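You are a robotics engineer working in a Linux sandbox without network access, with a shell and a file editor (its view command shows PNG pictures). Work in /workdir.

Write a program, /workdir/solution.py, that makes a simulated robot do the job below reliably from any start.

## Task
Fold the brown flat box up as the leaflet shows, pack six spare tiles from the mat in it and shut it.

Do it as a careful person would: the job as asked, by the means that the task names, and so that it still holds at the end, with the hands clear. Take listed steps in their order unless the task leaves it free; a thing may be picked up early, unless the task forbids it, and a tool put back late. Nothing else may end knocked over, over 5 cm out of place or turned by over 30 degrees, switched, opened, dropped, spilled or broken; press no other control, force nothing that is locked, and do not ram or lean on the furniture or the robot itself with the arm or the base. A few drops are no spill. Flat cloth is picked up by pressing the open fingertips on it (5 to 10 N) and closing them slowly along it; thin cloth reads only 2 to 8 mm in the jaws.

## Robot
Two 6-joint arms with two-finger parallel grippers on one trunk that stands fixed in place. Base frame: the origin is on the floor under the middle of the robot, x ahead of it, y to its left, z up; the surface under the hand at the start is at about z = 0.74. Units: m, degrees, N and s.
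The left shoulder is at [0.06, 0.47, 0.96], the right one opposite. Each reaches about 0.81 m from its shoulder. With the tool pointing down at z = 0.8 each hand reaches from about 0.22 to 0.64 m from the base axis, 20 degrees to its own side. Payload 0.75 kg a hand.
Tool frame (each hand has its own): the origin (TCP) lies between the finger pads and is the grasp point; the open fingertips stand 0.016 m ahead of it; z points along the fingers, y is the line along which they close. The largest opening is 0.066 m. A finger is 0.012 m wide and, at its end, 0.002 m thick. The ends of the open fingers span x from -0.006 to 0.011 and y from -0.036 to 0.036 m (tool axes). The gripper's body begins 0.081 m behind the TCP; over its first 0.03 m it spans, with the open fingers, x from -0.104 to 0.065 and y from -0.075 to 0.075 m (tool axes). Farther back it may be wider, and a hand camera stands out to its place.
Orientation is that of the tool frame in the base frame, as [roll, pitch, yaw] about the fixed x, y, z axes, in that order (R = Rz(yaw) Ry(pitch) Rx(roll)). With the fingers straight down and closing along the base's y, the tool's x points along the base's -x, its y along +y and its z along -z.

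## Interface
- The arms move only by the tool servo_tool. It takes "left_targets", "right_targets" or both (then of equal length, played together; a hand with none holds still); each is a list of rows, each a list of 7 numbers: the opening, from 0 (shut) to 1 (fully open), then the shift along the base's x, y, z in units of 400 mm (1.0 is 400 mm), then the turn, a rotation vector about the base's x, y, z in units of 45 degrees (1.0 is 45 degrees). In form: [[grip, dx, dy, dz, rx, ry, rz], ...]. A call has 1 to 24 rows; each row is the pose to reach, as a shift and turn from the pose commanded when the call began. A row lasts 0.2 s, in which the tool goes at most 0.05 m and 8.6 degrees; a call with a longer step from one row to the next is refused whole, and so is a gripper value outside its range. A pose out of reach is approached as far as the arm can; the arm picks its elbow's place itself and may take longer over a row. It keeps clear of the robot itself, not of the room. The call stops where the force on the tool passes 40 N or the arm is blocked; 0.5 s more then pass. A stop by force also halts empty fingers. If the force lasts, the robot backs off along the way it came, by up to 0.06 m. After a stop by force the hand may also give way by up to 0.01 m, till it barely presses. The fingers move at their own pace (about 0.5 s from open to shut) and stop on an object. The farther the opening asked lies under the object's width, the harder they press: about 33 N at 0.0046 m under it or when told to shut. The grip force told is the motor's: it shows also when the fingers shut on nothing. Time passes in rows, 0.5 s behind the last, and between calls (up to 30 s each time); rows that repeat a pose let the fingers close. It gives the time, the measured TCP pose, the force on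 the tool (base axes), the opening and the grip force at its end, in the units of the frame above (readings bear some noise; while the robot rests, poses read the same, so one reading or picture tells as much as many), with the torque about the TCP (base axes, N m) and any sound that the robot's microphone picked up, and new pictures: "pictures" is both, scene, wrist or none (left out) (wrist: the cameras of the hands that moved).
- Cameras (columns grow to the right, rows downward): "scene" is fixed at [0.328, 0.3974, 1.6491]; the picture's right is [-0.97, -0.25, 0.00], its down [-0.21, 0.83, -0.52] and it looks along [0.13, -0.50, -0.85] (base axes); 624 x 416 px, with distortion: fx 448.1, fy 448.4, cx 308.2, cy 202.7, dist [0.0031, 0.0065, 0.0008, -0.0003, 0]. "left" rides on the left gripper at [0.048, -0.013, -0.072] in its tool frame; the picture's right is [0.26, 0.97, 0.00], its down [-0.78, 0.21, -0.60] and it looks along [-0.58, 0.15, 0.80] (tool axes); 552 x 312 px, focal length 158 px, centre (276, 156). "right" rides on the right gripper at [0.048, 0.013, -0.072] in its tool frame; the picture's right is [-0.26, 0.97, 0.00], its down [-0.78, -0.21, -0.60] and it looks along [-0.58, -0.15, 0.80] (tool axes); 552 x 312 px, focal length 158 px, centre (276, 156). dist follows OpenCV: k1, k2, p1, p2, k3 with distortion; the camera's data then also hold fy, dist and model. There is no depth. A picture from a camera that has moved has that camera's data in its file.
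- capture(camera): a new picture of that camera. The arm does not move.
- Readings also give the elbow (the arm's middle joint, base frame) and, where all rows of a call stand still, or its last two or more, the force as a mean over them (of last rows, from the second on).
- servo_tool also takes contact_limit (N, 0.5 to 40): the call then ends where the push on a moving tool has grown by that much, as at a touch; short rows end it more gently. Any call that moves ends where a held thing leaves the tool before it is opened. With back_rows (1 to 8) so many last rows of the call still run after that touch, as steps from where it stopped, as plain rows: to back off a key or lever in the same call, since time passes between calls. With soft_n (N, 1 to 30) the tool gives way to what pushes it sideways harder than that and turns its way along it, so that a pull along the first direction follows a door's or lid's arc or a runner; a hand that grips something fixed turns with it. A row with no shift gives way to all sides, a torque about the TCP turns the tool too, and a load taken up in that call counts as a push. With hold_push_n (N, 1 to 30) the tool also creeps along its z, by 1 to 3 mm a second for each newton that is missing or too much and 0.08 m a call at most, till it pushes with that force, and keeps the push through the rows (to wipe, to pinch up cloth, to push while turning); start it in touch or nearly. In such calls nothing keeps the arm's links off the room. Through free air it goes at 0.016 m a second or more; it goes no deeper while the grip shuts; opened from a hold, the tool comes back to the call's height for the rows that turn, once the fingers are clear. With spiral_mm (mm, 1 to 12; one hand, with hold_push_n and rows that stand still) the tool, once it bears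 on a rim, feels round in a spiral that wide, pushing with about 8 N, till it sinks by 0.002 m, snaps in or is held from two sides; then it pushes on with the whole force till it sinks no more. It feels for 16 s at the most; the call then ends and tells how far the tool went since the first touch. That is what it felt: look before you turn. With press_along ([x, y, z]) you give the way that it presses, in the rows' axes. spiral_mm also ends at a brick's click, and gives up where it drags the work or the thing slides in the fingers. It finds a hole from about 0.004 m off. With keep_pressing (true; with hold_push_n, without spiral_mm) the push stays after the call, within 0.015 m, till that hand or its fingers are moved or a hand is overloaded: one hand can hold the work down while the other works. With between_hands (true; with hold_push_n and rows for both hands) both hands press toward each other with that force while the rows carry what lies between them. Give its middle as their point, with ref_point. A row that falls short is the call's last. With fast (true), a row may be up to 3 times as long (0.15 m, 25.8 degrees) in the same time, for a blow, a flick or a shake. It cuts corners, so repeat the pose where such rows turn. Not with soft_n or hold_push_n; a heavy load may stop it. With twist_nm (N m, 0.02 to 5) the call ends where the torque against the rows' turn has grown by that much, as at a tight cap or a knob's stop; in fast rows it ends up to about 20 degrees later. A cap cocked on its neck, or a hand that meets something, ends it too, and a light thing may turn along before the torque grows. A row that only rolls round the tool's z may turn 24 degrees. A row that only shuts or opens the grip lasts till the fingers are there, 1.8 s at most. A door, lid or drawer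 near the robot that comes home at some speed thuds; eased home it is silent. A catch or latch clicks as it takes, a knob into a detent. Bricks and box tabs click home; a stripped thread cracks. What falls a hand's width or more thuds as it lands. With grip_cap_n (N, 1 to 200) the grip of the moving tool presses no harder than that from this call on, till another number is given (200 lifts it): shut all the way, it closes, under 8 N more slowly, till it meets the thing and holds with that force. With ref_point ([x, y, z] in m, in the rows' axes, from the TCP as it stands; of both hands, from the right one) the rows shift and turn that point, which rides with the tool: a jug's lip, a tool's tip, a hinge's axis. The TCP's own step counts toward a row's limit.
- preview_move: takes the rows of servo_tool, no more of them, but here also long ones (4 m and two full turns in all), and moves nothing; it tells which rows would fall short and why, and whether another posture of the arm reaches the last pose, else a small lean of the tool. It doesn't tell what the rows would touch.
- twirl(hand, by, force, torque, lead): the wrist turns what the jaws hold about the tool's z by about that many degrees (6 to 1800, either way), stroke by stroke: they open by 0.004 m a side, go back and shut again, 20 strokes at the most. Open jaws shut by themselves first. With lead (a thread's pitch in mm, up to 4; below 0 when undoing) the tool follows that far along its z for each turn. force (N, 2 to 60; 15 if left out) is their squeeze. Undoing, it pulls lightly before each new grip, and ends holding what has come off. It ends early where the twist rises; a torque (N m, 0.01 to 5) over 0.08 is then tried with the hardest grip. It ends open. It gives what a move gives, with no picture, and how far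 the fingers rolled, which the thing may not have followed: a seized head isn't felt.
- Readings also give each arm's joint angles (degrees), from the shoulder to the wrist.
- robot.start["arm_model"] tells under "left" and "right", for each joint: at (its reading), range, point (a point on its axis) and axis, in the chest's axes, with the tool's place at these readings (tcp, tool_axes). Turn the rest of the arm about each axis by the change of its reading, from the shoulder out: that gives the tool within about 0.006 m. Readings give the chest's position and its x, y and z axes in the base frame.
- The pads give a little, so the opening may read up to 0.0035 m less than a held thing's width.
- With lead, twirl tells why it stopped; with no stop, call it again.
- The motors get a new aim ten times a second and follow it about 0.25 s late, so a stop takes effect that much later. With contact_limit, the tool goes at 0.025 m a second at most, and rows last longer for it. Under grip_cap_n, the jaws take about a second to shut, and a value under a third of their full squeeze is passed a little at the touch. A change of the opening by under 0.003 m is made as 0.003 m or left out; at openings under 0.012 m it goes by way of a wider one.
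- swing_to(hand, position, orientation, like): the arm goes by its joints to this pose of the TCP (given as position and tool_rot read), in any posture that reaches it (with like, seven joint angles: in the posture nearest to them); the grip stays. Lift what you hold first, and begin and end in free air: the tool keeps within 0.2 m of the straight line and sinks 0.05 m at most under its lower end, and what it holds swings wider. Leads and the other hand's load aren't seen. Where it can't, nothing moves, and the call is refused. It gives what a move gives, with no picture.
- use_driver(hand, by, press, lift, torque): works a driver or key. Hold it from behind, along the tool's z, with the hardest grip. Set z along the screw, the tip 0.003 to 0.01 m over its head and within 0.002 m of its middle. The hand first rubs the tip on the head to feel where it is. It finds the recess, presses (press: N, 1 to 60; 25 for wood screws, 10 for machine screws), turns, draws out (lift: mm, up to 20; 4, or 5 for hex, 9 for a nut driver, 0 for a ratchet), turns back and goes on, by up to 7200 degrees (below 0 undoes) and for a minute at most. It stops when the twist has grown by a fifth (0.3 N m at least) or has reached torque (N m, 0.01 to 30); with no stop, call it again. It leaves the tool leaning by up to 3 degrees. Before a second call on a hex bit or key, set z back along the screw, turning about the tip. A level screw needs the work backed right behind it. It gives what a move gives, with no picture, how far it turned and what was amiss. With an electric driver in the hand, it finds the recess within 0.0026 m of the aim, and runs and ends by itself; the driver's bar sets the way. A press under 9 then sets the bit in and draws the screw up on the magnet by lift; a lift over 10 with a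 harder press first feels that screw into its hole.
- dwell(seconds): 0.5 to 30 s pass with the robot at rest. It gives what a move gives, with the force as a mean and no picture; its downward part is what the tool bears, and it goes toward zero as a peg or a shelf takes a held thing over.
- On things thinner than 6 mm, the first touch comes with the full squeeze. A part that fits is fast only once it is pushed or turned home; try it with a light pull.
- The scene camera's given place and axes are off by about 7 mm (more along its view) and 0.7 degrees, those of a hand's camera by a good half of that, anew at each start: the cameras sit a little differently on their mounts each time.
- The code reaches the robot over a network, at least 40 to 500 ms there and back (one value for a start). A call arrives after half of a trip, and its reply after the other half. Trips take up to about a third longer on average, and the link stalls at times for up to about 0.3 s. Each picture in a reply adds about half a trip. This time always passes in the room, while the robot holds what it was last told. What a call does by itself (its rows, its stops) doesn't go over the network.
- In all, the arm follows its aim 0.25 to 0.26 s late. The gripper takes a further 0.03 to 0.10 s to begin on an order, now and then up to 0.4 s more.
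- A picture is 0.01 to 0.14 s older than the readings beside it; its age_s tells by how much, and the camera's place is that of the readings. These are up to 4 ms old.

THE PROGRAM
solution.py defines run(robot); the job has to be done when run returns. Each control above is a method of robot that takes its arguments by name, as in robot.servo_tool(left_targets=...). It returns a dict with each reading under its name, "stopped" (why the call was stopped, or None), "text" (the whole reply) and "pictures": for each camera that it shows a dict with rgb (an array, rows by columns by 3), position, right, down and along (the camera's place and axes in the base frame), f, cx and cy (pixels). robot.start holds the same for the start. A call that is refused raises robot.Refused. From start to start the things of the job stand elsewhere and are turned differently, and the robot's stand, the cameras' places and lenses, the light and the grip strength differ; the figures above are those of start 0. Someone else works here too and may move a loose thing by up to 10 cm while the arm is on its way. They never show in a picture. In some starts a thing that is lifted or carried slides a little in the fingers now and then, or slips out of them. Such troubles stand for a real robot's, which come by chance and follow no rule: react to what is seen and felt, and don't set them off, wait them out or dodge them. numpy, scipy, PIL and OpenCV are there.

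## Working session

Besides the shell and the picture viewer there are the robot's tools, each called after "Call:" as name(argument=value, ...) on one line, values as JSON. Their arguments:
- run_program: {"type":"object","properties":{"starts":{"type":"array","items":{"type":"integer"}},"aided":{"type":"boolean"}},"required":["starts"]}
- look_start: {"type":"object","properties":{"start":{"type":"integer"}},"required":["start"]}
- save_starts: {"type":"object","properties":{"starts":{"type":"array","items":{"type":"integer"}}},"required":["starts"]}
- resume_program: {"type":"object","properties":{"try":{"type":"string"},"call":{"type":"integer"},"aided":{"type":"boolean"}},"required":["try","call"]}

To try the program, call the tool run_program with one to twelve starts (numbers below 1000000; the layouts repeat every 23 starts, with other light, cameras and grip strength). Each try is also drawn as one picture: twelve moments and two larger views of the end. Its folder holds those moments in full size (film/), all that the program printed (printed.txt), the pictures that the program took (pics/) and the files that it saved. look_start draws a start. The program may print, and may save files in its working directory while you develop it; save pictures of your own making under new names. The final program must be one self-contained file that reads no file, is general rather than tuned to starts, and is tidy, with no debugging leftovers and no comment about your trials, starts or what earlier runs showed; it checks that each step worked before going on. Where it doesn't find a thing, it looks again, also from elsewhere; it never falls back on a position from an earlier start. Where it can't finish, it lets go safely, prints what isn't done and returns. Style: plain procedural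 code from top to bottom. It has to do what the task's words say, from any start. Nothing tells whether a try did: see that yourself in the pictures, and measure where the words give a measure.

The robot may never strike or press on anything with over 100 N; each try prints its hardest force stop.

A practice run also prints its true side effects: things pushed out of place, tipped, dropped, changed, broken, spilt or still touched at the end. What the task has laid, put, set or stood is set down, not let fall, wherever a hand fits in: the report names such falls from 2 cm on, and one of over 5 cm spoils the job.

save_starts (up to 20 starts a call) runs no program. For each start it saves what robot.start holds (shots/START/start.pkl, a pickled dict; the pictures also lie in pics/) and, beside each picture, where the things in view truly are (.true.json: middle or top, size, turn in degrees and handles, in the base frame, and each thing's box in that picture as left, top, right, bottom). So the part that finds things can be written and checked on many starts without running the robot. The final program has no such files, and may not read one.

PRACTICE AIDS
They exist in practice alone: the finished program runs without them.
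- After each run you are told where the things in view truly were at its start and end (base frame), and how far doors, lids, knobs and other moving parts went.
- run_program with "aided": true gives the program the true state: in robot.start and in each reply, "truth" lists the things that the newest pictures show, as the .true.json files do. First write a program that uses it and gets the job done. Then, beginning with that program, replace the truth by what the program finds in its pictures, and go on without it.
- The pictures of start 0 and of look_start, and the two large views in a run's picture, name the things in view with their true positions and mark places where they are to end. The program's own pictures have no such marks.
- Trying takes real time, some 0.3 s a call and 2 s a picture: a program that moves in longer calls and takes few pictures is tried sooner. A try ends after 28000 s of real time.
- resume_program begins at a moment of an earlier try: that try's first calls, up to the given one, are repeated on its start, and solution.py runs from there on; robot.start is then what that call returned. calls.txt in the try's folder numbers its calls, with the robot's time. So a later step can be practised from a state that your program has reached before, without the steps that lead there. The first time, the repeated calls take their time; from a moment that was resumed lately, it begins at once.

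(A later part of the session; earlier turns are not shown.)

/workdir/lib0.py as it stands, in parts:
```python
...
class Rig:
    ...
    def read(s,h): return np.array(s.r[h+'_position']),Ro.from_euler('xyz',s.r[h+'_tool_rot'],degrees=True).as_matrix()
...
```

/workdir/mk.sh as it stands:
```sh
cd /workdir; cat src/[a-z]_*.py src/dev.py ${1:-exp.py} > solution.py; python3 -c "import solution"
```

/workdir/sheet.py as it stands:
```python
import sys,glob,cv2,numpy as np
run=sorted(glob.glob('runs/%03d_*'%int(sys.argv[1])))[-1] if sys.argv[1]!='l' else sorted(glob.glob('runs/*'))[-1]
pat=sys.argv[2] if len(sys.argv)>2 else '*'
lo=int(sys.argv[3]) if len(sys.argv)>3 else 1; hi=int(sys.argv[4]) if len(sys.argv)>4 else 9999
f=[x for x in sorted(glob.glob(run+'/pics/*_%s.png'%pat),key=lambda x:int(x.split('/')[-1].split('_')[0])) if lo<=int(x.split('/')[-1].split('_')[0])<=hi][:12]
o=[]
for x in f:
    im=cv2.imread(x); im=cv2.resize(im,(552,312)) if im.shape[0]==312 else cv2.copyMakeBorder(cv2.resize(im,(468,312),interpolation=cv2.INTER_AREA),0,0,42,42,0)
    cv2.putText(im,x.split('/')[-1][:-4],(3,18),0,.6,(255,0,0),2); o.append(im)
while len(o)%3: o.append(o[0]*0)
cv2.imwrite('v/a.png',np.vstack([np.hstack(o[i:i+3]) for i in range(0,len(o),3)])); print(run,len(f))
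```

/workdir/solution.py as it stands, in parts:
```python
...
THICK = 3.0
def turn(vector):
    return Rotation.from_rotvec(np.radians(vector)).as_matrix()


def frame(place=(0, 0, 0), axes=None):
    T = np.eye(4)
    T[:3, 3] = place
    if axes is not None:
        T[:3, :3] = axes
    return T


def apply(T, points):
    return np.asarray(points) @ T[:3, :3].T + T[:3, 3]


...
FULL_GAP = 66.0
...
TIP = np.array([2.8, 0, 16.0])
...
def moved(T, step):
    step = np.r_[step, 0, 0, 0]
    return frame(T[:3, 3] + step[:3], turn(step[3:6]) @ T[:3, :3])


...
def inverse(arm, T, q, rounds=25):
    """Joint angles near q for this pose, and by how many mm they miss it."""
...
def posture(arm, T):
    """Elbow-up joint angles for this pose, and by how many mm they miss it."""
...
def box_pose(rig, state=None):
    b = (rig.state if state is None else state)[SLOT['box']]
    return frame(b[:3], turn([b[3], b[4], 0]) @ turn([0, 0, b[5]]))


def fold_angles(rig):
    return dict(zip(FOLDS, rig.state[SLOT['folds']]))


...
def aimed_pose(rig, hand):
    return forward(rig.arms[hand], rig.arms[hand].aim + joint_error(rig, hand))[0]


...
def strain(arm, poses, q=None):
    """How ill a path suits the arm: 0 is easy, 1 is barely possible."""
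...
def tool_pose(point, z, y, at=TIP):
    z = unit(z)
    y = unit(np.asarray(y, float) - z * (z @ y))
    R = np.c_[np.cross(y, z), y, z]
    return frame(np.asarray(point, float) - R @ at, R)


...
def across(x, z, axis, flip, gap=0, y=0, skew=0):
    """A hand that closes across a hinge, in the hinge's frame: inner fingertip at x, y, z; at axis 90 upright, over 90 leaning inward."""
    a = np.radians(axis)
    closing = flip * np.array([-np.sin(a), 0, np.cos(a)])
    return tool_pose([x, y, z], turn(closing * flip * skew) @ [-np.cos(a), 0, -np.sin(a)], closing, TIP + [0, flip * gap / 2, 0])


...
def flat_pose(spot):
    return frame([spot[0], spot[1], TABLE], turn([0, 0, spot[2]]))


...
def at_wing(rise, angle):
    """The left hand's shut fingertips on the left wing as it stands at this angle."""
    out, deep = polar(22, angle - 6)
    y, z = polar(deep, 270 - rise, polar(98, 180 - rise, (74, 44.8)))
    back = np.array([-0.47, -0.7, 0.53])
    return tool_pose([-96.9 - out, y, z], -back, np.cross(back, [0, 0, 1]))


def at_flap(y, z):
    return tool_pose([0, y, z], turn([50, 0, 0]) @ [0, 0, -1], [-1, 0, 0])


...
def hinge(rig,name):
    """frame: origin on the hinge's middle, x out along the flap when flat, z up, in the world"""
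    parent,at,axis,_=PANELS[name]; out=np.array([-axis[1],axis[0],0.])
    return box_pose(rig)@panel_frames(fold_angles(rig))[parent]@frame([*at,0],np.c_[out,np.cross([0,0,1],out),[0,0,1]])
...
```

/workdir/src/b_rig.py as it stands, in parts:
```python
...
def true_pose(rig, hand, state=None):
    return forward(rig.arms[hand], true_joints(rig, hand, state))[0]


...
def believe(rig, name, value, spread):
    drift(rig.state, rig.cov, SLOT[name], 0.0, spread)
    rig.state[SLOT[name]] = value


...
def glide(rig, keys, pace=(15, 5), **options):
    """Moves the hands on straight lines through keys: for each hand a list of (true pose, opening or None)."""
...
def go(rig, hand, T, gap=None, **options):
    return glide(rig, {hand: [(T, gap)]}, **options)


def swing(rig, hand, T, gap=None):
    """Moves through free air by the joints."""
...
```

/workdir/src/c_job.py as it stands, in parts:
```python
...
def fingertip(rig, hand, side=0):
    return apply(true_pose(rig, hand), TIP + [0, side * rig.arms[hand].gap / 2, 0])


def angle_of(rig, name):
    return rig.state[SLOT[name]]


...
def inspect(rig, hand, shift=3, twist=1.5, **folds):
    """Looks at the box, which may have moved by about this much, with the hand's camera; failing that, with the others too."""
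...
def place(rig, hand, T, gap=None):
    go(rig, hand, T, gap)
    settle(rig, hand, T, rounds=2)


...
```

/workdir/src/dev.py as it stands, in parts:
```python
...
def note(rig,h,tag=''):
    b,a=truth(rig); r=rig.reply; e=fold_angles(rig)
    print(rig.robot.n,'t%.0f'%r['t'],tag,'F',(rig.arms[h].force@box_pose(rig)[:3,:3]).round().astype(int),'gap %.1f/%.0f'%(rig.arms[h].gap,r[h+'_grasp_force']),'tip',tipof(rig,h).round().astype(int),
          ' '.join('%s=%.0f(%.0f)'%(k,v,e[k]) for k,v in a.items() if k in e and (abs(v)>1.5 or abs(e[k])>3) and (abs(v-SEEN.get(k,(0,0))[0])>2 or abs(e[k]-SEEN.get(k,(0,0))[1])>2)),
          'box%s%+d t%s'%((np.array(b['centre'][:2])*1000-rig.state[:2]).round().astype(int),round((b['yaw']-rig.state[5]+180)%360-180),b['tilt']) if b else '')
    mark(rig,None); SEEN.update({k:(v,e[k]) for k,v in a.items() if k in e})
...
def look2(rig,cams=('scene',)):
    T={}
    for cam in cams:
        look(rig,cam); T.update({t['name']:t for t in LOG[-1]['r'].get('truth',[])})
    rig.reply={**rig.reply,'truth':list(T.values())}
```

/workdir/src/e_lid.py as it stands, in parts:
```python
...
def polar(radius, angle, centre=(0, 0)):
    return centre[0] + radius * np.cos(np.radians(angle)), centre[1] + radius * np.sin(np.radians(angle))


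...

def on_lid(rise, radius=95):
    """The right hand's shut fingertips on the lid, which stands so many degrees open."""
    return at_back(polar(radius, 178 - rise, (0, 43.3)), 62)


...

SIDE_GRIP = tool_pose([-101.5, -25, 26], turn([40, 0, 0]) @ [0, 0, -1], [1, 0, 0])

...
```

```bash
cd /workdir; cat > off.py <<'EOF'
import pickle,glob,sys
from solution import *
def load(run,n):
    return pickle.load(open(glob.glob('/workdir/runs/%s*/mark%d.pkl'%(run,n))[0],'rb'))
EOF
cat > /tmp/a.py <<'EOF'
import sys; sys.path.insert(0,'/workdir')
from off import *
rig=load('063',706)
B=box_pose(rig); print(rig.state[:6])
arm=rig.arms['left']; print(arm.q, arm.limits.T)
T=aimed_pose(rig,'left'); print(np.linalg.inv(B)@T)
for d in ([-45,-25,0],[-20,0,0],[-40,0,0],[0,-30,20]):
    print(d,inverse(arm,moved(T,B[:3,:3]@d),arm.q))
for P in (moved(B@at_wing(49,20),B[:3,:3]@[-35,-30,0]),B@at_wing(49,20),B@at_wing(49,95),B@at_wing(28,95), B@at_flap(-100,63),B@at_flap(-57,63)):
    print(posture(arm,P), P[:3,3])
EOF
python3 /tmp/a.py
```

```text
[ 364.5 -194.6  740.     0.     0.  -142.7]
[  59.4   46.    73.6  -10.3   19.3 -169.6] [[-175. -104.    2. -175. -105. -175.]
 [ 175.   70.  178.  175.  126.  175.]]
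[[   0.     1.     0.  -107.7]
 [   0.8   -0.     0.6  -71.1]
 [   0.6    0.    -0.8   83.2]
 [   0.     0.     0.     1. ]]
[-45, -25, 0] (array([  53.4,   41.1,   83.2,    0.7,   16.2, -175. ]), np.float64(19.939082000699273))
[-20, 0, 0] (array([  56.1,   45.6,   74.4,   -4.4,   20.7, -173.8]), np.float64(0.006216513825605094))
[-40, 0, 0] (array([  53.9,   45.4,   74.7,   -0.4,   20.4, -175. ]), np.float64(14.943180659699546))
[0, -30, 20] (array([  58.7,   38.6,   83.6,   -9.9,   18.7, -166.6]), np.float64(8.319378544380997e-05))
(array([ 42.8,  52.1,  62.4,  68.4,  39. , -90.1]), np.float64(0.0005231195722866633)) [470.9 -70.3 866.1]
(array([ 46.8,  58.3,  50.1,  60.9,  38.3, -78.6]), np.float64(0.0002603397394405032)) [ 461.3 -115.4  866.1]
(array([ 48.8,  55.6,  57.6,  66.5,  34.4, -84.6]), np.float64(0.00021041652009589381)) [ 437.  -118.1  855.2]
(array([ 48.7,  55.8,  64.4,  76.4,  32.3, -96.6]), np.float64(5.5972068200284415e-05)) [ 427.3 -105.4  822.2]
(array([ 72.3,  43.1,  87.2, -84.7,  15. ,  97.4]), np.float64(0.0015495179254714317)) [ 297.6 -106.8  815.4]
(array([ 70.7,  49.7,  73.6, -59.8,  16. ,  70.6]), np.float64(0.004880280757584113)) [ 323.6 -141.   815.4]
```

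```bash
cd /workdir; cat > exp.py <<'EOF'
RESUME=('062',705)
def experiment(rig):
    h='right'; B=lambda: box_pose(rig)
    believe(rig,'back',90.5,.5); believe(rig,'lid',40,3); inspect(rig,'left',5,2); note(rig,h,'seen')
    go(rig,'left',moved(aimed_pose(rig,'left'),B()[:3,:3]@[-10,-35,25]),0)
    swing(rig,'left',moved(B()@at_wing(49,20),B()[:3,:3]@[-35,-30,0]),0)
    inspect(rig,'left',1,.5); look2(rig,('left','right')); note(rig,h,'e48')
    place(rig,'left',B()@at_wing(49,20))
    glide(rig,{'left':[(B()@at_wing(49,a),0) for a in (40,60,80,95)]},pace=(5,4),rest=1); look2(rig,('left','right')); note(rig,'left','wing in')
    for e in (41,34,26):
        glide(rig,{'left':[(B()@at_wing(e+2,95),0)],h:[(B()@on_lid(e,105),0)]},pace=(4,4),rest=1); look2(rig,('left','right')); note(rig,'left','e%d'%e)
    go(rig,'left',moved(aimed_pose(rig,'left'),B()[:3,:3]@[-25,-40,15])); look2(rig,('left','right','scene')); note(rig,h,'left away')
EOF
sh mk.sh
```

```text
(no output)
```

Call:
resume_program(try="062_start12", call=705, aided=true)

```text
start 12: the program ran to its end; ended at 1332 s after 26 calls; force stops 0; side effects: tile box lid is still touched; picture: runs/064_start12/film.png
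truly, at the start (base frame, m): brown flat box middle [0.406, -0.203, 0.741], turned -130.0 degrees; spare tile middle [0.325, 0.159, 0.757], turned -80.0 degrees; brown flat box inside top [0.408, -0.204, 0.743], turned -130.0 degrees; spare tile middle [0.494, 0.175, 0.757], turned -87.0 degrees; spare tile middle [0.333, 0.075, 0.757], turned -90.0 degrees; spare tile middle [0.418, 0.083, 0.757], turned -77.0 degrees; spare tile middle [0.41, 0.167, 0.757], turned -82.0 degrees; spare tile middle [0.502, 0.092, 0.757], turned -89.0 degrees; brown flat box front wall middle [0.333, -0.141, 0.741], turned to -0.0 degrees (shut 90.0, open 0.0); mat middle [0.414, 0.125, 0.744], turned -84.0 degrees; brown flat box wall top middle [0.314, -0.125, 0.741], turned to -0.0 degrees (shut 90.0, open 0.0); brown flat box inner wall middle [0.295, -0.11, 0.741], turned to 0.0 degrees (shut 90.0, open 0.0); brown flat box right front ear middle [0.252, -0.234, 0.741], turned to -0.0 degrees (shut 90.0, open 0.0); brown flat box left front ear middle [0.41, -0.046, 0.741], turned to -0.0 degrees (shut 90.0, open 0.0); brown flat box right side middle [0.327, -0.297, 0.741], turned to 0.0 degrees (shut 90.0, open 0.0); brown flat box left side middle [0.485, -0.109, 0.741], turned to 0.0 degrees (shut 90.0, open 0.0)
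truly, at the end (base frame, m): brown flat box middle [0.337, -0.193, 0.741], turned -138.0 degrees; spare tile middle [0.286, -0.219, 0.752], turned -138.0 degrees; brown flat box inside top [0.338, -0.194, 0.743], turned -138.0 degrees; spare tile middle [0.326, -0.18, 0.752], turned -138.0 degrees; spare tile middle [0.37, -0.143, 0.752], turned -140.0 degrees; spare tile middle [0.418, 0.083, 0.757], turned -77.0 degrees; spare tile middle [0.41, 0.167, 0.757], turned -82.0 degrees; brown flat box lid middle [0.348, -0.204, 0.823], turned to 55.9 degrees (shut 90.0, open 0.0); brown flat box left lid wing middle [0.424, -0.125, 0.816], turned to 35.6 degrees (shut 90.0, open 0.0); brown flat box lid flap middle [0.297, -0.149, 0.86], turned to 35.9 degrees (shut 90.0, open 0.0); brown flat box left side middle [0.412, -0.124, 0.763], turned to 88.7 degrees (shut 90.0, open 0.0); brown flat box wall top middle [0.289, -0.14, 0.785], turned to 85.8 degrees (shut 90.0, open 0.0); brown flat box back wall middle [0.386, -0.247, 0.763], turned to 90.7 degrees (shut 90.0, open 0.0); brown flat box left front ear middle [0.345, -0.09, 0.764], turned to 89.6 degrees (shut 90.0, open 0.0); brown flat box inner wall middle [0.292, -0.143, 0.764], turned to 93.2 degrees (shut 90.0, open 0.0); brown flat box left back ear middle [0.441, -0.192, 0.763], turned to 91.7 degrees (shut 90.0, open 0.0)
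truly, parts that move: brown flat box front wall turns from 90 (shut) to 0 (open) degrees: -0 at the start, -0 to 89.3 on the way, 89.3 at the end; brown flat box wall top turns from 90 (shut) to 0 (open) degrees: -0 at the start, -0 to 89.5 on the way, 85.8 at the end; brown flat box inner wall turns from 90 (shut) to 0 (open) degrees: 0 at the start, 0 to 93.2 on the way, 93.2 at the end; brown flat box right front ear turns from 90 (shut) to 0 (open) degrees: -0 at the start, -0 to -0 on the way, -0 at the end; brown flat box left front ear turns from 90 (shut) to 0 (open) degrees: -0 at the start, -0 to 89.7 on the way, 89.6 at the end; brown flat box right side turns from 90 (shut) to 0 (open) degrees: 0 at the start, 0 to 0 on the way, 0 at the end; brown flat box left side turns from 90 (shut) to 0 (open) degrees: 0 at the start, 0 to 89.1 on the way, 88.7 at the end; brown flat box lid turns from 90 (shut) to 0 (open) degrees: 39.1 at the start, 39.1 to 55.9 on the way, 55.9 at the end
706 t1301 seen F [-1  1  3] gap 0.0/7 tip [ -7   9 123] lid=39(43) tuck=36(40) sideL=89(90) rim=90(90) wingR=85(86) inner=90(90) front=89(90) back=91(90) box[0 3]+0 t0
712 t1312 e48 F [0 1 1] gap 0.0/7 tip [ -3   9 122] wingL=44(44) box[-1  1]+0 t0
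718 t1319 wing in F [-3  8 -2] gap 0.0/25 tip [-101   -6  104] wingL=63(44) bearL=90(83) box[-11  -4]+1 t0
721 t1322 e41 F [-1  8  1] gap 0.0/26 tip [-99 -11  94] wingL=60(44) lid=45(43) box[-14  -4]+2 t0
724 t1325 e34 F [-2  4  0] gap 0.0/26 tip [-103  -16   87] wingL=54(44) bearL=93(83) box[-18   0]+2 t0
727 t1328 e26 F [-5  4  5] gap 0.0/25 tip [-110  -18   80] wingL=35(44) lid=56(43) rim=86(90) bearL=116(83) inner=93(90) box[-18   0]+2 t0
731 t1330 left away F [-1  1  3] gap 0.0/6 tip [  0 -19  95] fearL=90(90) bearL=92(83) box[-29   0]+5 t0
MARK 731 end
```

```bash
cd /workdir; python3 sheet.py l '*' 1 999; ls runs/064_start12/pics | head -30
```

```text
runs/064_start12 12
777_right.json
777_right.png
778_left.json
778_left.png
782_left.json
782_left.png
783_left.json
783_left.png
784_right.json
784_right.png
789_left.json
789_left.png
790_right.json
790_right.png
792_left.json
792_left.png
793_right.json
793_right.png
795_left.json
795_left.png
796_right.json
796_right.png
798_left.json
798_left.png
799_right.json
799_right.png
801_left.json
801_left.png
802_right.json
802_right.png
```

View /workdir/v/a.png

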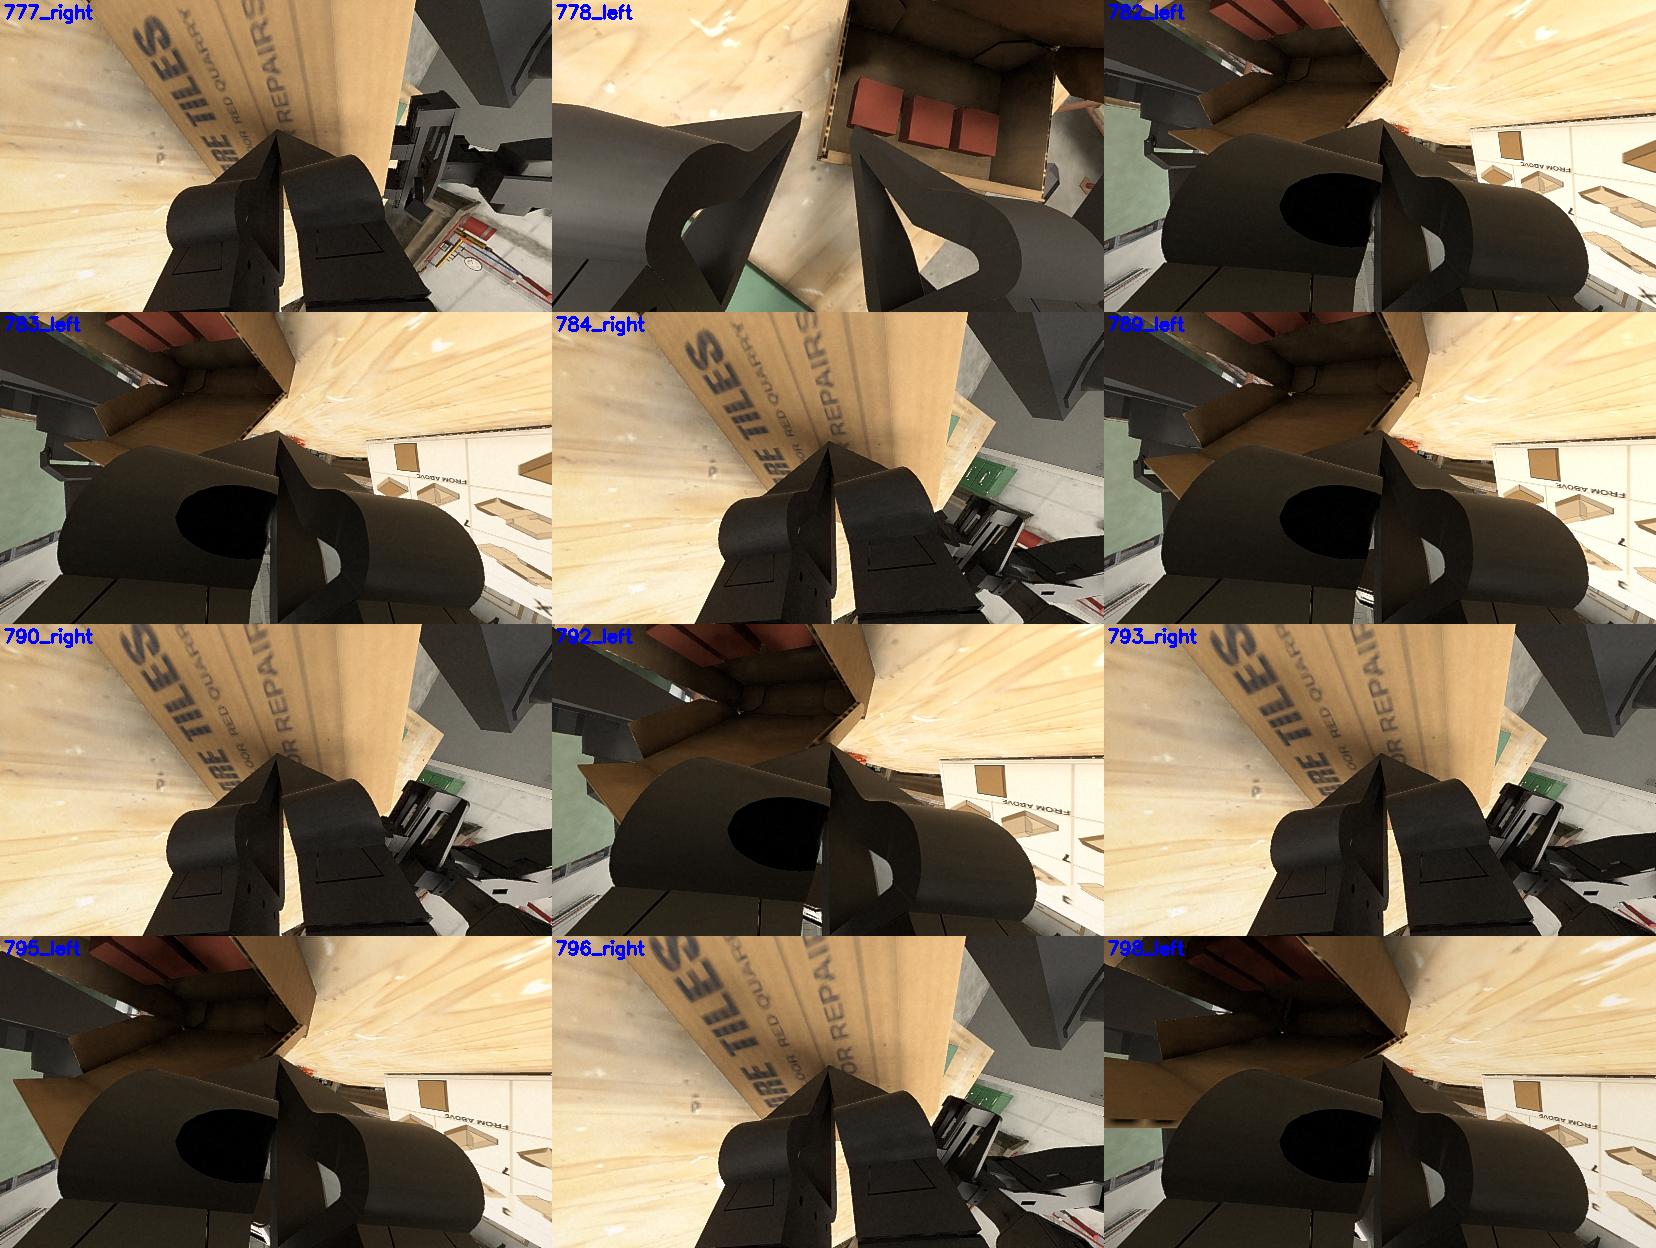

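```bash
cd /workdir
cat runs/062_start12/solution.py | sed -n '/^RESUME=(/,$p'
python3 - <<'EOF'
import re
s=open('/workdir/src/e_lid.py').read()
a=s.index('def on_lid'); b=s.index('SIDE_GRIP =')
new='''def lid_frame(rise):
    """Origin on the lid's hinge, y toward the back, z out of the lid, which stands so many degrees open."""
    return frame([0, 74, 43.3 + THICK / 2], turn([-rise, 0, 0]))


def paddle(x, yz, axis, flip):
    """The open right hand behind the box, its left fingertip at x and at y, z from the back wall's hinge."""
    return tool_pose([x, 74 + yz[0], THICK / 2 + yz[1]], [0, *polar(-1, axis)], [flip, 0, 0], TIP - [0, flip * FULL_GAP / 2, 0])


def astride(rise, x, flip):
    """The open right hand with one fingertip on the lid and the other, at x, beside the right wing."""
    closing, back = turn([0, 18, 0]) @ [1, 0, 0], turn([0, 18, 0]) @ [0, *polar(1, 62 + rise)]
    return lid_frame(rise) @ tool_pose([x, -100, -17], -back, flip * closing, TIP + [0, flip * FULL_GAP / 2, 0])


def at_wing(rise, angle):
    """The left hand's shut fingertips on the left wing as it stands at this angle."""
    out, deep = polar(22, angle - 6)
    back = np.array([-0.47, -0.7, 0.53])
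    return tool_pose(apply(lid_frame(rise), [-96.9 - out, -98, -deep]), -back, np.cross(back, [0, 0, 1]))


def at_flap(rise, angle, radius=23, gap=28):
    """The left hand in front of the box, its lower fingertip on the lid's flap as it stands at this angle."""
    out, deep = polar(radius, angle - 4)
    _, y, z = apply(lid_frame(rise), [0, -138 - out, -deep])
    return frame([0, 0, 0], turn([0, 0, -90])) @ across(-y, z, 52, -1, -gap)


'''
open('/workdir/src/e_lid.py','w').write(s[:a]+new+s[b:])
EOF
sh mk.sh
cat > /tmp/a.py <<'EOF'
import sys; sys.path.insert(0,'/workdir')
from off import *
rig=load('062',693)
print(rig.state[:6],fold_angles(rig)['back'],rig.arms['right'].q)
R,L=rig.arms['right'],rig.arms['left']
for spot in [(364,-195,217),(350,-165,222),(360,-170,216),(370,-180,210),(370,-170,230)]:
  B=flat_pose(spot); b=33
  for f in (1,-1):
    path=[paddle(70,polar(r,a),ax,f) for r,a,ax in ((245,b,75),(215,b-10,55),(172,b-6,55),(165,55,55),(158,70,55),(155,88,55))]+[paddle(70,polar(105,178-e,(0,43.3)),62,f) for e in (75,62,49)]
    p2=[astride(49,132,f),astride(49,94,f),astride(20,94,f)]
    p3=[paddle(-33,(30,90),62,f),paddle(-33,(5,28),62,f)]
    print(spot,f,[round(strain(R,[B@p for p in P]),2) for P in (path,p2,p3,path+p2+p3)],posture(R,B@p2[1])[0],posture(R,B@p2[2])[0])
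  print('  left',[round(strain(L,[B@p for p in P]),2) for P in ([SIDE_GRIP],[at_wing(49,20),at_wing(49,105),at_wing(20,105)],[at_flap(20,0),at_flap(20,108),at_flap(10,100)])],posture(L,B@at_flap(20,100))[0],posture(L,B@SIDE_GRIP)[0])
print(astride(49,94,1)); print(at_flap(20,108)); print(apply(at_flap(20,108),[TIP+[0,14,0],TIP-[0,14,0]]))
EOF
python3 /tmp/a.py
```

```text
RESUME=('060',670)
def experiment(rig):
    cheat(rig); h='right'
    raise_back(rig); mark(rig,'back')
    B=lambda: box_pose(rig); b=angle_of(rig,'back')
    glide(rig,{h:[(B()@at_back(polar(245,b),75),0),(B()@at_back(polar(215,b-10),55),0),(B()@at_back(polar(172,b-6),55),0)]},pace=(10,4))
    glide(rig,{h:[(B()@at_back(polar(r,a),55),0) for r,a in ((165,55),(158,70),(155,88))]+[(B()@on_lid(e,105),0) for e in (75,62)]},pace=(8,4)); look2(rig,('left','right')); note(rig,h,'e62')
    go(rig,h,B()@on_lid(47,105),pace=(8,4)); look2(rig,('left','right')); note(rig,h,'e47')
    go(rig,'left',true_pose(rig,'left'),30,rest=3)
    go(rig,'left',aimed_pose(rig,'left')@frame([0,0,-60])); look2(rig,('left','right')); note(rig,h,'left off')
    go(rig,'left',moved(B()@at_wing(48,20),B()[:3,:3]@[-30,-25,0]),0)
    believe(rig,'back',90,1); believe(rig,'lid',42,4); inspect(rig,'left',5,2); look2(rig,('left','right')); note(rig,h,'e48')
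    place(rig,'left',B()@at_wing(48,20))
    glide(rig,{'left':[(B()@at_wing(48,a),0) for a in (40,60,80,95)]},pace=(5,4),rest=1); look2(rig,('left','right')); note(rig,'left','wing in')
    for e in (41,34,26):
        glide(rig,{'left':[(B()@at_wing(e,95),0)],h:[(B()@on_lid(e,105),0)]},pace=(4,4),rest=1); look2(rig,('left','right')); note(rig,'left','e%d'%e)
    go(rig,'left',moved(aimed_pose(rig,'left'),B()[:3,:3]@[-25,-40,15])); look2(rig,('left','right','scene')); note(rig,h,'left away')
[ 372.2 -193.3  740.     0.     0.  -143.9] 35.46019763249704 [ 15.7  19.2  87.   -2.4  73.6 -16.4]
(364, -195, 217) 1 [np.float64(0.22), np.float64(0.38), np.float64(0.17), np.float64(0.38)] [  25.5    3.8  131.7   46.5   41.8 -125.7] [  29.6   10.8  135.3   61.6   33.7 -148.1]
(364, -195, 217) -1 [np.float64(0.2), np.float64(0.38), np.float64(0.17), np.float64(0.38)] [ 24.5   4.3 131.7  46.9  41.9  52.9] [ 28.6  11.4 135.1  61.8  34.   30.6]
  left [np.float64(0.7), np.float64(0.52), np.float64(0.37)] [ 69.2  52.1  59.2 -18.3  33.2 118.3] [  58.8   57.7   60.1   -9.8   22.6 -166.5]
(350, -165, 222) 1 [np.float64(0.21), np.float64(0.37), np.float64(0.18), np.float64(0.37)] [  30.1    5.6  129.1   45.9   42.4 -125.2] [  34.1   12.2  132.8   60.    34.4 -146.8]
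(350, -165, 222) -1 [np.float64(0.2), np.float64(0.37), np.float64(0.18), np.float64(0.37)] [ 29.2   6.1 129.2  46.2  42.6  53.5] [ 33.2  12.8 132.6  60.2  34.8  32. ]
  left [np.float64(0.3), np.float64(0.3), np.float64(0.27)] [ 71.2  46.2  70.8 -28.5  30.4 133.7] [  60.2   50.2   75.8  -28.6   16.5 -143.1]
(360, -170, 216) 1 [np.float64(0.21), np.float64(0.4), np.float64(0.17), np.float64(0.4)] [  30.5    4.8  130.3   47.1   38.9 -120.8] [  34.7   11.8  133.5   63.    31.  -143.9]
(360, -170, 216) -1 [np.float64(0.21), np.float64(0.4), np.float64(0.17), np.float64(0.4)] [ 29.6   5.2 130.5  47.6  39.1  57.7] [ 33.7  12.4 133.4  63.4  31.3  34.7]
  left [np.float64(1.25), np.float64(0.38), np.float64(0.28)] [ 68.3  46.6  70.  -19.1  27.6 118.4] [  57.5   53.3   69.2   -7.4   17.5 -170.3]
(370, -180, 210) 1 [np.float64(0.23), np.float64(0.43), np.float64(0.16), np.float64(0.43)] [  30.3    3.7  131.8   48.    35.6 -116.8] [  34.7   11.2  134.5   66.    27.8 -141.7]
(370, -180, 210) -1 [np.float64(0.23), np.float64(0.43), np.float64(0.16), np.float64(0.43)] [ 29.3   4.1 132.1  48.7  35.8  61.6] [ 33.7  11.7 134.6  66.7  28.1  36.6]
  left [np.float64(1.05), np.float64(2.07), np.float64(0.31)] [ 65.7  48.7  66.   -7.5  27.7 101.2] [ 55.3  58.4  58.8   7.6  23.1 169.4]
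(370, -170, 230) 1 [np.float64(0.29), np.float64(0.31), np.float64(0.21), np.float64(0.31)] [  25.4   10.6  121.9   41.9   50.5 -132.1] [  28.6   15.9  126.5   52.    42.6 -150.4]
(370, -170, 230) -1 [np.float64(0.3), np.float64(0.3), np.float64(0.22), np.float64(0.3)] [ 24.6  11.2 121.6  42.   50.6  46.9] [ 27.8  16.6 126.   51.9  42.8  28.8]
  left [np.float64(0.32), np.float64(0.4), np.float64(0.35)] [ 71.7  50.9  61.6 -31.5  38.3 141.6] [  61.4   51.5   73.2  -39.1   21.9 -126.3]
[[  0.1   1.   -0.3  66.9]
 [  0.9  -0.2  -0.4   7.8]
 [ -0.5  -0.2  -0.9 130.8]
 [  0.    0.    0.    1. ]]
[[  1.    0.   -0.   -2.8]
 [  0.   -0.8   0.6 -56.9]
 [  0.   -0.6  -0.8  90.4]
 [  0.    0.    0.    1. ]]
[[  0.  -58.1  69.1]
 [  0.  -36.   86.4]]
```

```bash
cd /workdir; cat > exp.py <<'EOF'
RESUME=('062',693)
def experiment(rig):
    h='right'; B=lambda: box_pose(rig); b=angle_of(rig,'back'); f=-1
    N=lambda hand,tag:(look2(rig,('left','right')),note(rig,hand,tag))
    glide(rig,{h:[(B()@paddle(70,polar(r,a),ax,f),66) for r,a,ax in ((250,b,75),(218,b-10,55),(172,b-6,55))]},pace=(10,4))
    glide(rig,{h:[(B()@paddle(70,polar(r,a),55,f),66) for r,a in ((165,55),(158,70),(155,88))]+[(B()@paddle(70,polar(105,177-e,(0,43.3)),62,f),66) for e in (75,62)]+[(B()@astride(49,134,f),66)]},pace=(8,4)); N(h,'e49')
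    go(rig,'left',true_pose(rig,'left'),30,rest=3)
    go(rig,'left',aimed_pose(rig,'left')@frame([0,0,-60]))
    believe(rig,'back',90.5,.5); believe(rig,'lid',41,3); inspect(rig,'left',5,2); note(rig,h,'seen')
    go(rig,'left',moved(aimed_pose(rig,'left'),B()[:3,:3]@[-10,-35,25]),0)
    swing(rig,'left',moved(B()@at_wing(49,20),B()[:3,:3]@[-35,-30,0]),0)
    place(rig,'left',B()@at_wing(49,20)); N(h,'ready')
    glide(rig,{'left':[(B()@at_wing(49,a),0) for a in (45,65,85,105)],h:[(B()@astride(49,x,f),66) for x in (118,108,99,93)]},pace=(5,4),rest=1); N('left','wing in')
    for e in (40,30,20):
        glide(rig,{'left':[(B()@at_wing(e+2,105),0)],h:[(B()@astride(e,93,f),66)]},pace=(4,4),rest=1); N('left','e%d'%e)
    go(rig,'left',moved(aimed_pose(rig,'left'),B()[:3,:3]@[-30,-40,25])); N(h,'left away')
EOF
sh mk.sh
```

```text
(no output)
```

Call:
resume_program(try="062_start12", call=693, aided=true)

```text
start 12: the program ran to its end; ended at 1333 s after 32 calls; force stops 1, the hardest at 44 N; side effects: tile box lid is still touched; tile box right dust is still touched; picture: runs/065_start12/film.png
truly, at the start (base frame, m): brown flat box middle [0.406, -0.203, 0.741], turned -130.0 degrees; spare tile middle [0.325, 0.159, 0.757], turned -80.0 degrees; brown flat box inside top [0.408, -0.204, 0.743], turned -130.0 degrees; spare tile middle [0.494, 0.175, 0.757], turned -87.0 degrees; spare tile middle [0.333, 0.075, 0.757], turned -90.0 degrees; spare tile middle [0.418, 0.083, 0.757], turned -77.0 degrees; spare tile middle [0.41, 0.167, 0.757], turned -82.0 degrees; spare tile middle [0.502, 0.092, 0.757], turned -89.0 degrees; brown flat box front wall middle [0.333, -0.141, 0.741], turned to -0.0 degrees (shut 90.0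, open 0.0); mat middle [0.414, 0.125, 0.744], turned -84.0 degrees; brown flat box wall top middle [0.314, -0.125, 0.741], turned to -0.0 degrees (shut 90.0, open 0.0); brown flat box inner wall middle [0.295, -0.11, 0.741], turned to 0.0 degrees (shut 90.0, open 0.0); brown flat box right front ear middle [0.252, -0.234, 0.741], turned to -0.0 degrees (shut 90.0, open 0.0); brown flat box left front ear middle [0.41, -0.046, 0.741], turned to -0.0 degrees (shut 90.0, open 0.0); brown flat box right side middle [0.327, -0.297, 0.741], turned to 0.0 degrees (shut 90.0, open 0.0); brown flat box left side middle [0.485, -0.109, 0.741], turned to 0.0 degrees (shut 90.0, open 0.0)
truly, at the end (base frame, m): brown flat box middle [0.358, -0.181, 0.741], turned -144.0 degrees; spare tile middle [0.304, -0.202, 0.752], turned -144.0 degrees; brown flat box inside top [0.359, -0.182, 0.743], turned -144.0 degrees; spare tile middle [0.348, -0.167, 0.752], turned -144.0 degrees; spare tile middle [0.396, -0.135, 0.752], turned -145.0 degrees; spare tile middle [0.418, 0.083, 0.757], turned -77.0 degrees; spare tile middle [0.41, 0.167, 0.757], turned -82.0 degrees; spare tile middle [0.502, 0.092, 0.757], turned -89.0 degrees; brown flat box right lid wing middle [0.293, -0.244, 0.825], turned to 112.4 degrees (shut 90.0, open 0.0); brown flat box lid middle [0.373, -0.201, 0.834], turned to 43.8 degrees (shut 90.0, open 0.0); brown flat box left lid wing middle [0.449, -0.13, 0.825], turned to 67.9 degrees (shut 90.0, open 0.0); brown flat box lid flap middle [0.335, -0.148, 0.886], turned to 35.9 degrees (shut 90.0, open 0.0); brown flat box right side middle [0.276, -0.241, 0.763], turned to 89.4 degrees (shut 90.0, open 0.0); brown flat box right back ear middle [0.337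, -0.283, 0.763], turned to 91.8 degrees (shut 90.0, open 0.0); brown flat box left side middle [0.441, -0.12, 0.763], turned to 88.7 degrees (shut 90.0, open 0.0); brown flat box back wall middle [0.402, -0.24, 0.763], turned to 90.7 degrees (shut 90.0, open 0.0)
truly, parts that move: brown flat box front wall turns from 90 (shut) to 0 (open) degrees: -0 at the start, -0 to 89.3 on the way, 89.3 at the end; brown flat box wall top turns from 90 (shut) to 0 (open) degrees: -0 at the start, -0 to 89.8 on the way, 89.8 at the end; brown flat box inner wall turns from 90 (shut) to 0 (open) degrees: 0 at the start, 0 to 90.2 on the way, 89.3 at the end; brown flat box right front ear turns from 90 (shut) to 0 (open) degrees: -0 at the start, -0 to -0 on the way, -0 at the end; brown flat box left front ear turns from 90 (shut) to 0 (open) degrees: -0 at the start, -0 to 89.5 on the way, 89.5 at the end; brown flat box right side turns from 90 (shut) to 0 (open) degrees: 0 at the start, 0 to 89.4 on the way, 89.4 at the end; brown flat box left side turns from 90 (shut) to 0 (open) degrees: 0 at the start, 0 to 89.2 on the way, 88.7 at the end; brown flat box left back ear turns from 90 (shut) to 0 (open) degrees: 82.7 at the start, 82.7 to 92.1 on the way, 92 at the end
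699 t1299 e49 F [-3  2  1] gap 66.0/0 tip [101   5 118] sideL=89(90) wingR=85(85) fearL=90(90) wingL=44(44) inner=90(90) sideR=89(89) rim=89(90) front=89(90) box[-2  0]+0 t0
702 t1303 seen F [-3  2  0] gap 66.0/0 tip [ 93   6 118] lid=36(41) tuck=36(40) bearR=90(84) box[0 5]-1 t0
710 t1316 ready F [-2  0 -1] gap 66.0/0 tip [ 94   5 118] bearL=90(83) box[-3  4]-3 t0
713 t1320 wing in F [-5  7 -2] gap 0.0/24 tip [-104   -5  101] wingL=72(44) wingR=107(86) lid=38(41) box[-7  2]-2 t0
716 t1323 e40 F [-4  8  0] gap 0.0/24 tip [-104  -11   93] lid=44(41) box[-6  4]-2 t0
719 t1326 e30 F [-6  6  2] gap 0.0/23 tip [-111  -18   78] wingR=111(86) box[-6 13]+0 t0
  call 720 stopped in row 5 (right hand): the force on the tool passed its limit at 44 N (the readings are from after the stop); the commanded pose is now the measured one
722 t1329 e20 F [ 0 -1  1] gap 0.0/24 tip [-115  -20   73]  box[-6 17]+0 t0
725 t1332 left away F [2 1 2] gap 66.0/0 tip [ 51 -12 101] wingL=68(44) back=91(90) box[-6 17]+0 t0
MARK 725 end
```

```bash
cd /workdir; ls runs/065_start12/pics | grep png | tr '\n' ' '; python3 sheet.py l '*' 768 999
```

```text
763_right.png 768_left.png 770_right.png 773_left.png 780_left.png 781_right.png 783_left.png 784_right.png 786_left.png 787_right.png 789_left.png 790_right.png 792_left.png 793_right.png 795_left.png 796_right.png runs/065_start12 12
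```

View /workdir/v/a.png

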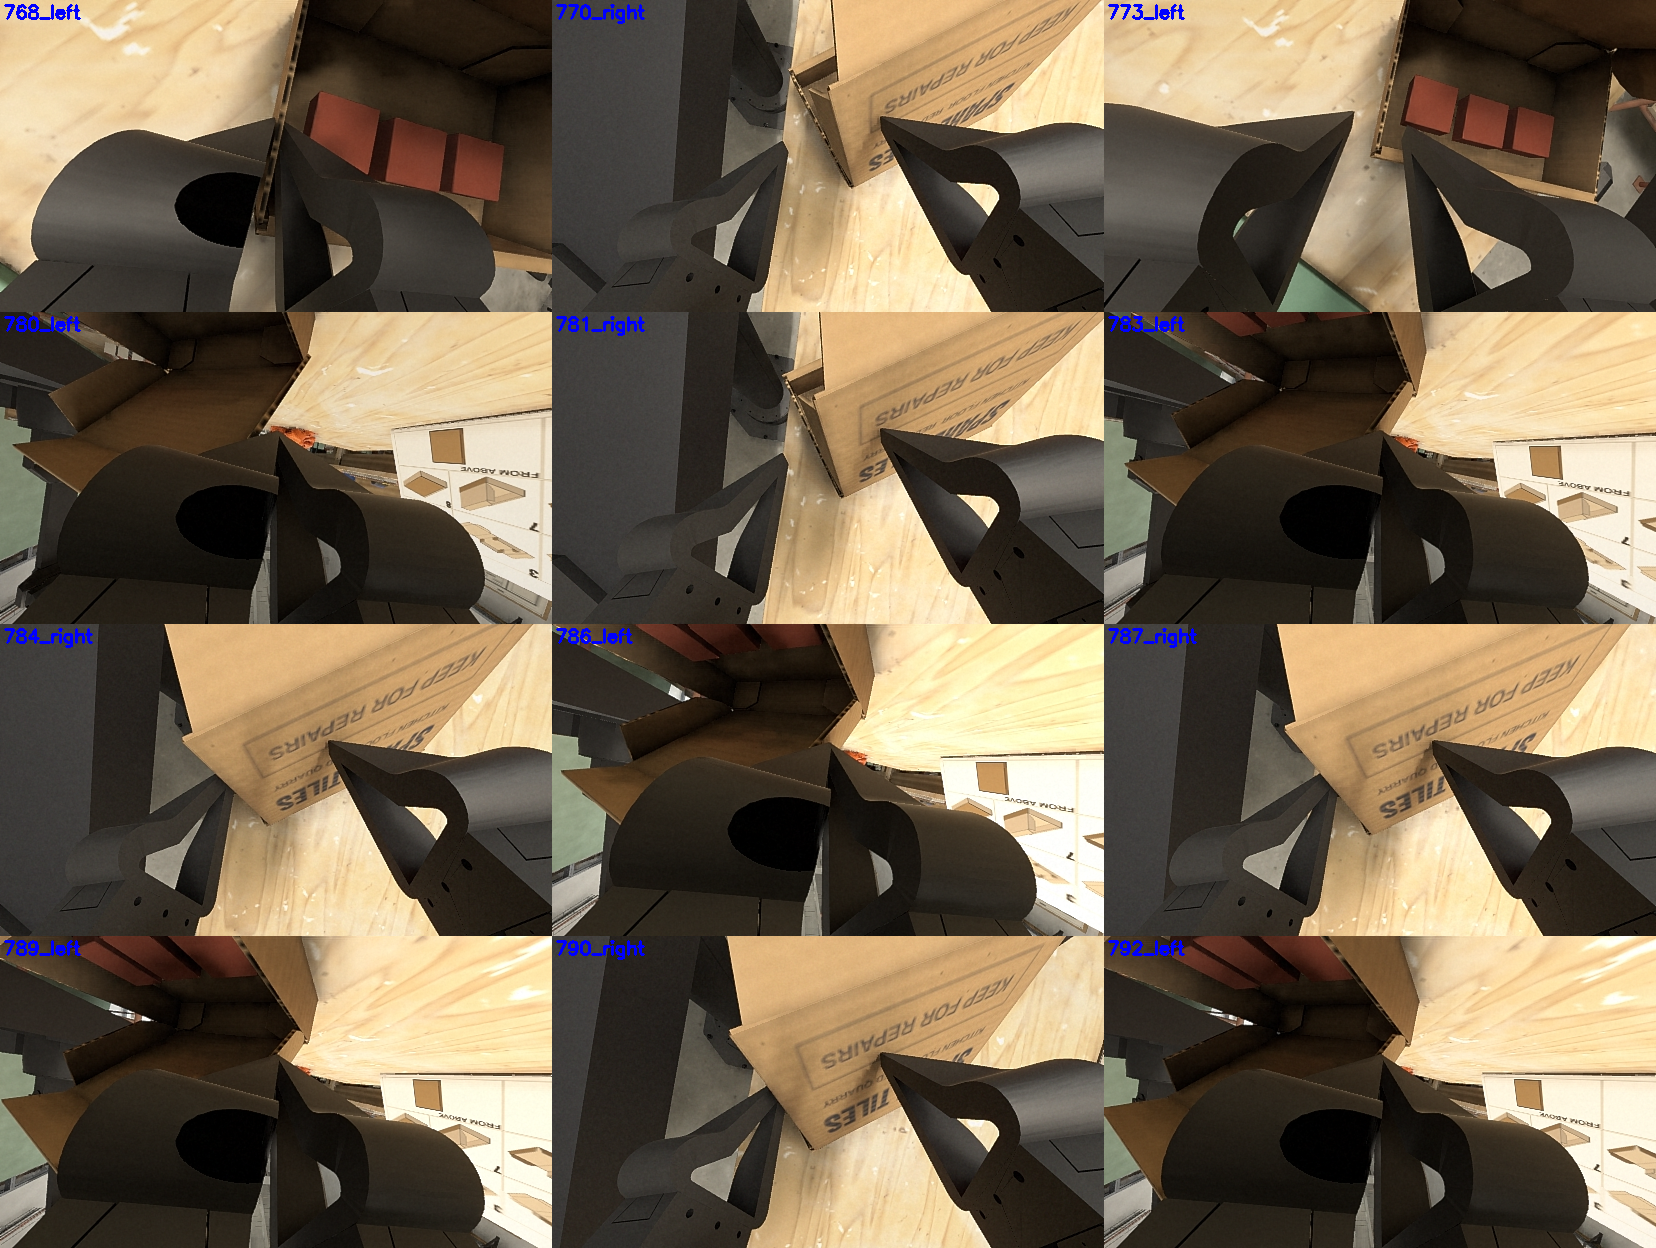

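```bash
cd /workdir; cat > exp.py <<'EOF'
RESUME=('065',710)
def insist(rig, goals, extra, within=2.0):
    """Against a light load: commands the hands beyond their goals till they are there."""
    for _ in range(4):
        glide(rig, {hand: [(moved(T, extra[hand]), None)] for hand, T in goals.items()}, pace=(4, 4))
        misses = {hand: apply(T, TIP) - fingertip(rig, hand) for hand, T in goals.items()}
        print('   miss', {k: v@box_pose(rig)[:3,:3] for k,v in misses.items()})
        if max(np.linalg.norm(miss) for miss in misses.values()) < within:
            return True
        for hand, miss in misses.items():
            extra[hand] = np.clip(extra[hand] + miss, -18, 18)
    return False
def experiment(rig):
    h='right'; B=lambda: box_pose(rig); f=-1
    N=lambda hand,tag:(look2(rig,('left','right')),note(rig,hand,tag))
    glide(rig,{'left':[(B()@at_wing(49,a),0) for a in (45,65,85,105)],h:[(B()@astride(49,x,f),66) for x in (118,108,99,93)]},pace=(5,4))
    extra={'left':np.zeros(3),h:np.zeros(3)}
    insist(rig,{'left':B()@at_wing(49,105),h:B()@astride(49,93,f)},extra,3); N('left','wing in')
    for e in (38,22):
        glide(rig,{'left':[(moved(B()@at_wing(e+2,105),extra['left']),0)],h:[(moved(B()@astride(e,93,f),extra[h]),66)]},pace=(4,4),rest=1); N('left','e%d'%e)
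    go(rig,'left',moved(aimed_pose(rig,'left'),B()[:3,:3]@[-35,-40,25])); N(h,'left away')
EOF
sh mk.sh
```

```text
(no output)
```

Call:
resume_program(try="065_start12", call=710, aided=true)

```text
start 12: the program ran to its end; ended at 1335 s after 16 calls; force stops 0; side effects: tile box lid is still touched; tile box right dust is still touched; picture: runs/066_start12/film.png
truly, at the start (base frame, m): brown flat box middle [0.406, -0.203, 0.741], turned -130.0 degrees; spare tile middle [0.325, 0.159, 0.757], turned -80.0 degrees; brown flat box inside top [0.408, -0.204, 0.743], turned -130.0 degrees; spare tile middle [0.494, 0.175, 0.757], turned -87.0 degrees; spare tile middle [0.333, 0.075, 0.757], turned -90.0 degrees; spare tile middle [0.418, 0.083, 0.757], turned -77.0 degrees; spare tile middle [0.41, 0.167, 0.757], turned -82.0 degrees; spare tile middle [0.502, 0.092, 0.757], turned -89.0 degrees; brown flat box front wall middle [0.333, -0.141, 0.741], turned to -0.0 degrees (shut 90.0, open 0.0); mat middle [0.414, 0.125, 0.744], turned -84.0 degrees; brown flat box wall top middle [0.314, -0.125, 0.741], turned to -0.0 degrees (shut 90.0, open 0.0); brown flat box inner wall middle [0.295, -0.11, 0.741], turned to 0.0 degrees (shut 90.0, open 0.0); brown flat box right front ear middle [0.252, -0.234, 0.741], turned to -0.0 degrees (shut 90.0, open 0.0); brown flat box left front ear middle [0.41, -0.046, 0.741], turned to -0.0 degrees (shut 90.0, open 0.0); brown flat box right side middle [0.327, -0.297, 0.741], turned to 0.0 degrees (shut 90.0, open 0.0); brown flat box left side middle [0.485, -0.109, 0.741], turned to 0.0 degrees (shut 90.0, open 0.0)
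truly, at the end (base frame, m): brown flat box middle [0.359, -0.189, 0.741], turned -144.0 degrees; spare tile middle [0.303, -0.21, 0.752], turned -144.0 degrees; brown flat box inside top [0.36, -0.19, 0.743], turned -144.0 degrees; spare tile middle [0.347, -0.175, 0.752], turned -144.0 degrees; spare tile middle [0.395, -0.142, 0.752], turned -145.0 degrees; spare tile middle [0.418, 0.083, 0.757], turned -77.0 degrees; spare tile middle [0.41, 0.167, 0.757], turned -82.0 degrees; spare tile middle [0.502, 0.092, 0.757], turned -89.0 degrees; brown flat box right lid wing middle [0.285, -0.246, 0.804], turned to 104.2 degrees (shut 90.0, open 0.0); brown flat box lid middle [0.366, -0.199, 0.816], turned to 62.2 degrees (shut 90.0, open 0.0); brown flat box right side middle [0.276, -0.249, 0.763], turned to 89.4 degrees (shut 90.0, open 0.0); brown flat box left lid wing middle [0.439, -0.133, 0.803], turned to 86.6 degrees (shut 90.0, open 0.0); brown flat box lid flap middle [0.32, -0.135, 0.848], turned to 27.8 degrees (shut 90.0, open 0.0); brown flat box right back ear middle [0.338, -0.291, 0.763], turned to 89.9 degrees (shut 90.0, open 0.0); brown flat box left side middle [0.441, -0.129, 0.763], turned to 89.1 degrees (shut 90.0, open 0.0); brown flat box wall top middle [0.317, -0.131, 0.785], turned to 89.8 degrees (shut 90.0, open 0.0)
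truly, parts that move: brown flat box front wall turns from 90 (shut) to 0 (open) degrees: -0 at the start, -0 to 89.3 on the way, 89.3 at the end; brown flat box wall top turns from 90 (shut) to 0 (open) degrees: -0 at the start, -0 to 89.8 on the way, 89.8 at the end; brown flat box inner wall turns from 90 (shut) to 0 (open) degrees: 0 at the start, 0 to 90.2 on the way, 89.3 at the end; brown flat box right front ear turns from 90 (shut) to 0 (open) degrees: -0 at the start, -0 to -0 on the way, -0 at the end; brown flat box left front ear turns from 90 (shut) to 0 (open) degrees: -0 at the start, -0 to 89.5 on the way, 89.5 at the end; brown flat box right side turns from 90 (shut) to 0 (open) degrees: 0 at the start, 0 to 89.4 on the way, 89.4 at the end; brown flat box left side turns from 90 (shut) to 0 (open) degrees: 0 at the start, 0 to 89.1 on the way, 89.1 at the end; brown flat box lid flap turns from 90 (shut) to 0 (open) degrees: 36 at the start, 18.8 to 36 on the way, 27.8 at the end
   miss {'left': array([10.5, -1.3,  3.3]), 'right': array([-2.3,  0.2,  2.3])}
   miss {'left': array([ 7.3, -0.8,  2.4]), 'right': array([-1.6, -0.2,  1.5])}
   miss {'left': array([4. , 0.4, 1.2]), 'right': array([-0.7, -0.4,  0.3])}
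   miss {'left': array([1.4, 0.6, 1.1]), 'right': array([-0.4, -0.3,  0.2])}
717 t1325 wing in F [-7  1 -1] gap 0.0/24 tip [-95  -7 103] wingL=107(44) wingR=108(86) lid=36(41) tuck=36(40) sideL=89(90) sideR=89(89) bearR=90(84) bearL=90(83) back=91(90) box[-6  6]-2 t0
720 t1328 e38 F [-6  5 -4] gap 0.0/24 tip [-88 -16  89] wingL=128(44) lid=46(41) rim=90(90) box[-5  7]-2 t0
723 t1331 e22 F [-8 -5 -1] gap 0.0/24 tip [-91 -27  60] wingL=120(44) lid=65(41) tuck=19(40) inner=89(90) box[-1  5]-4 t1
726 t1334 left away F [ 1 -1  2] gap 66.0/0 tip [ 58 -22  78] wingR=104(86) lid=62(41) wingL=87(44) tuck=28(40) box[-5  9]+0 t0
MARK 726 end
```

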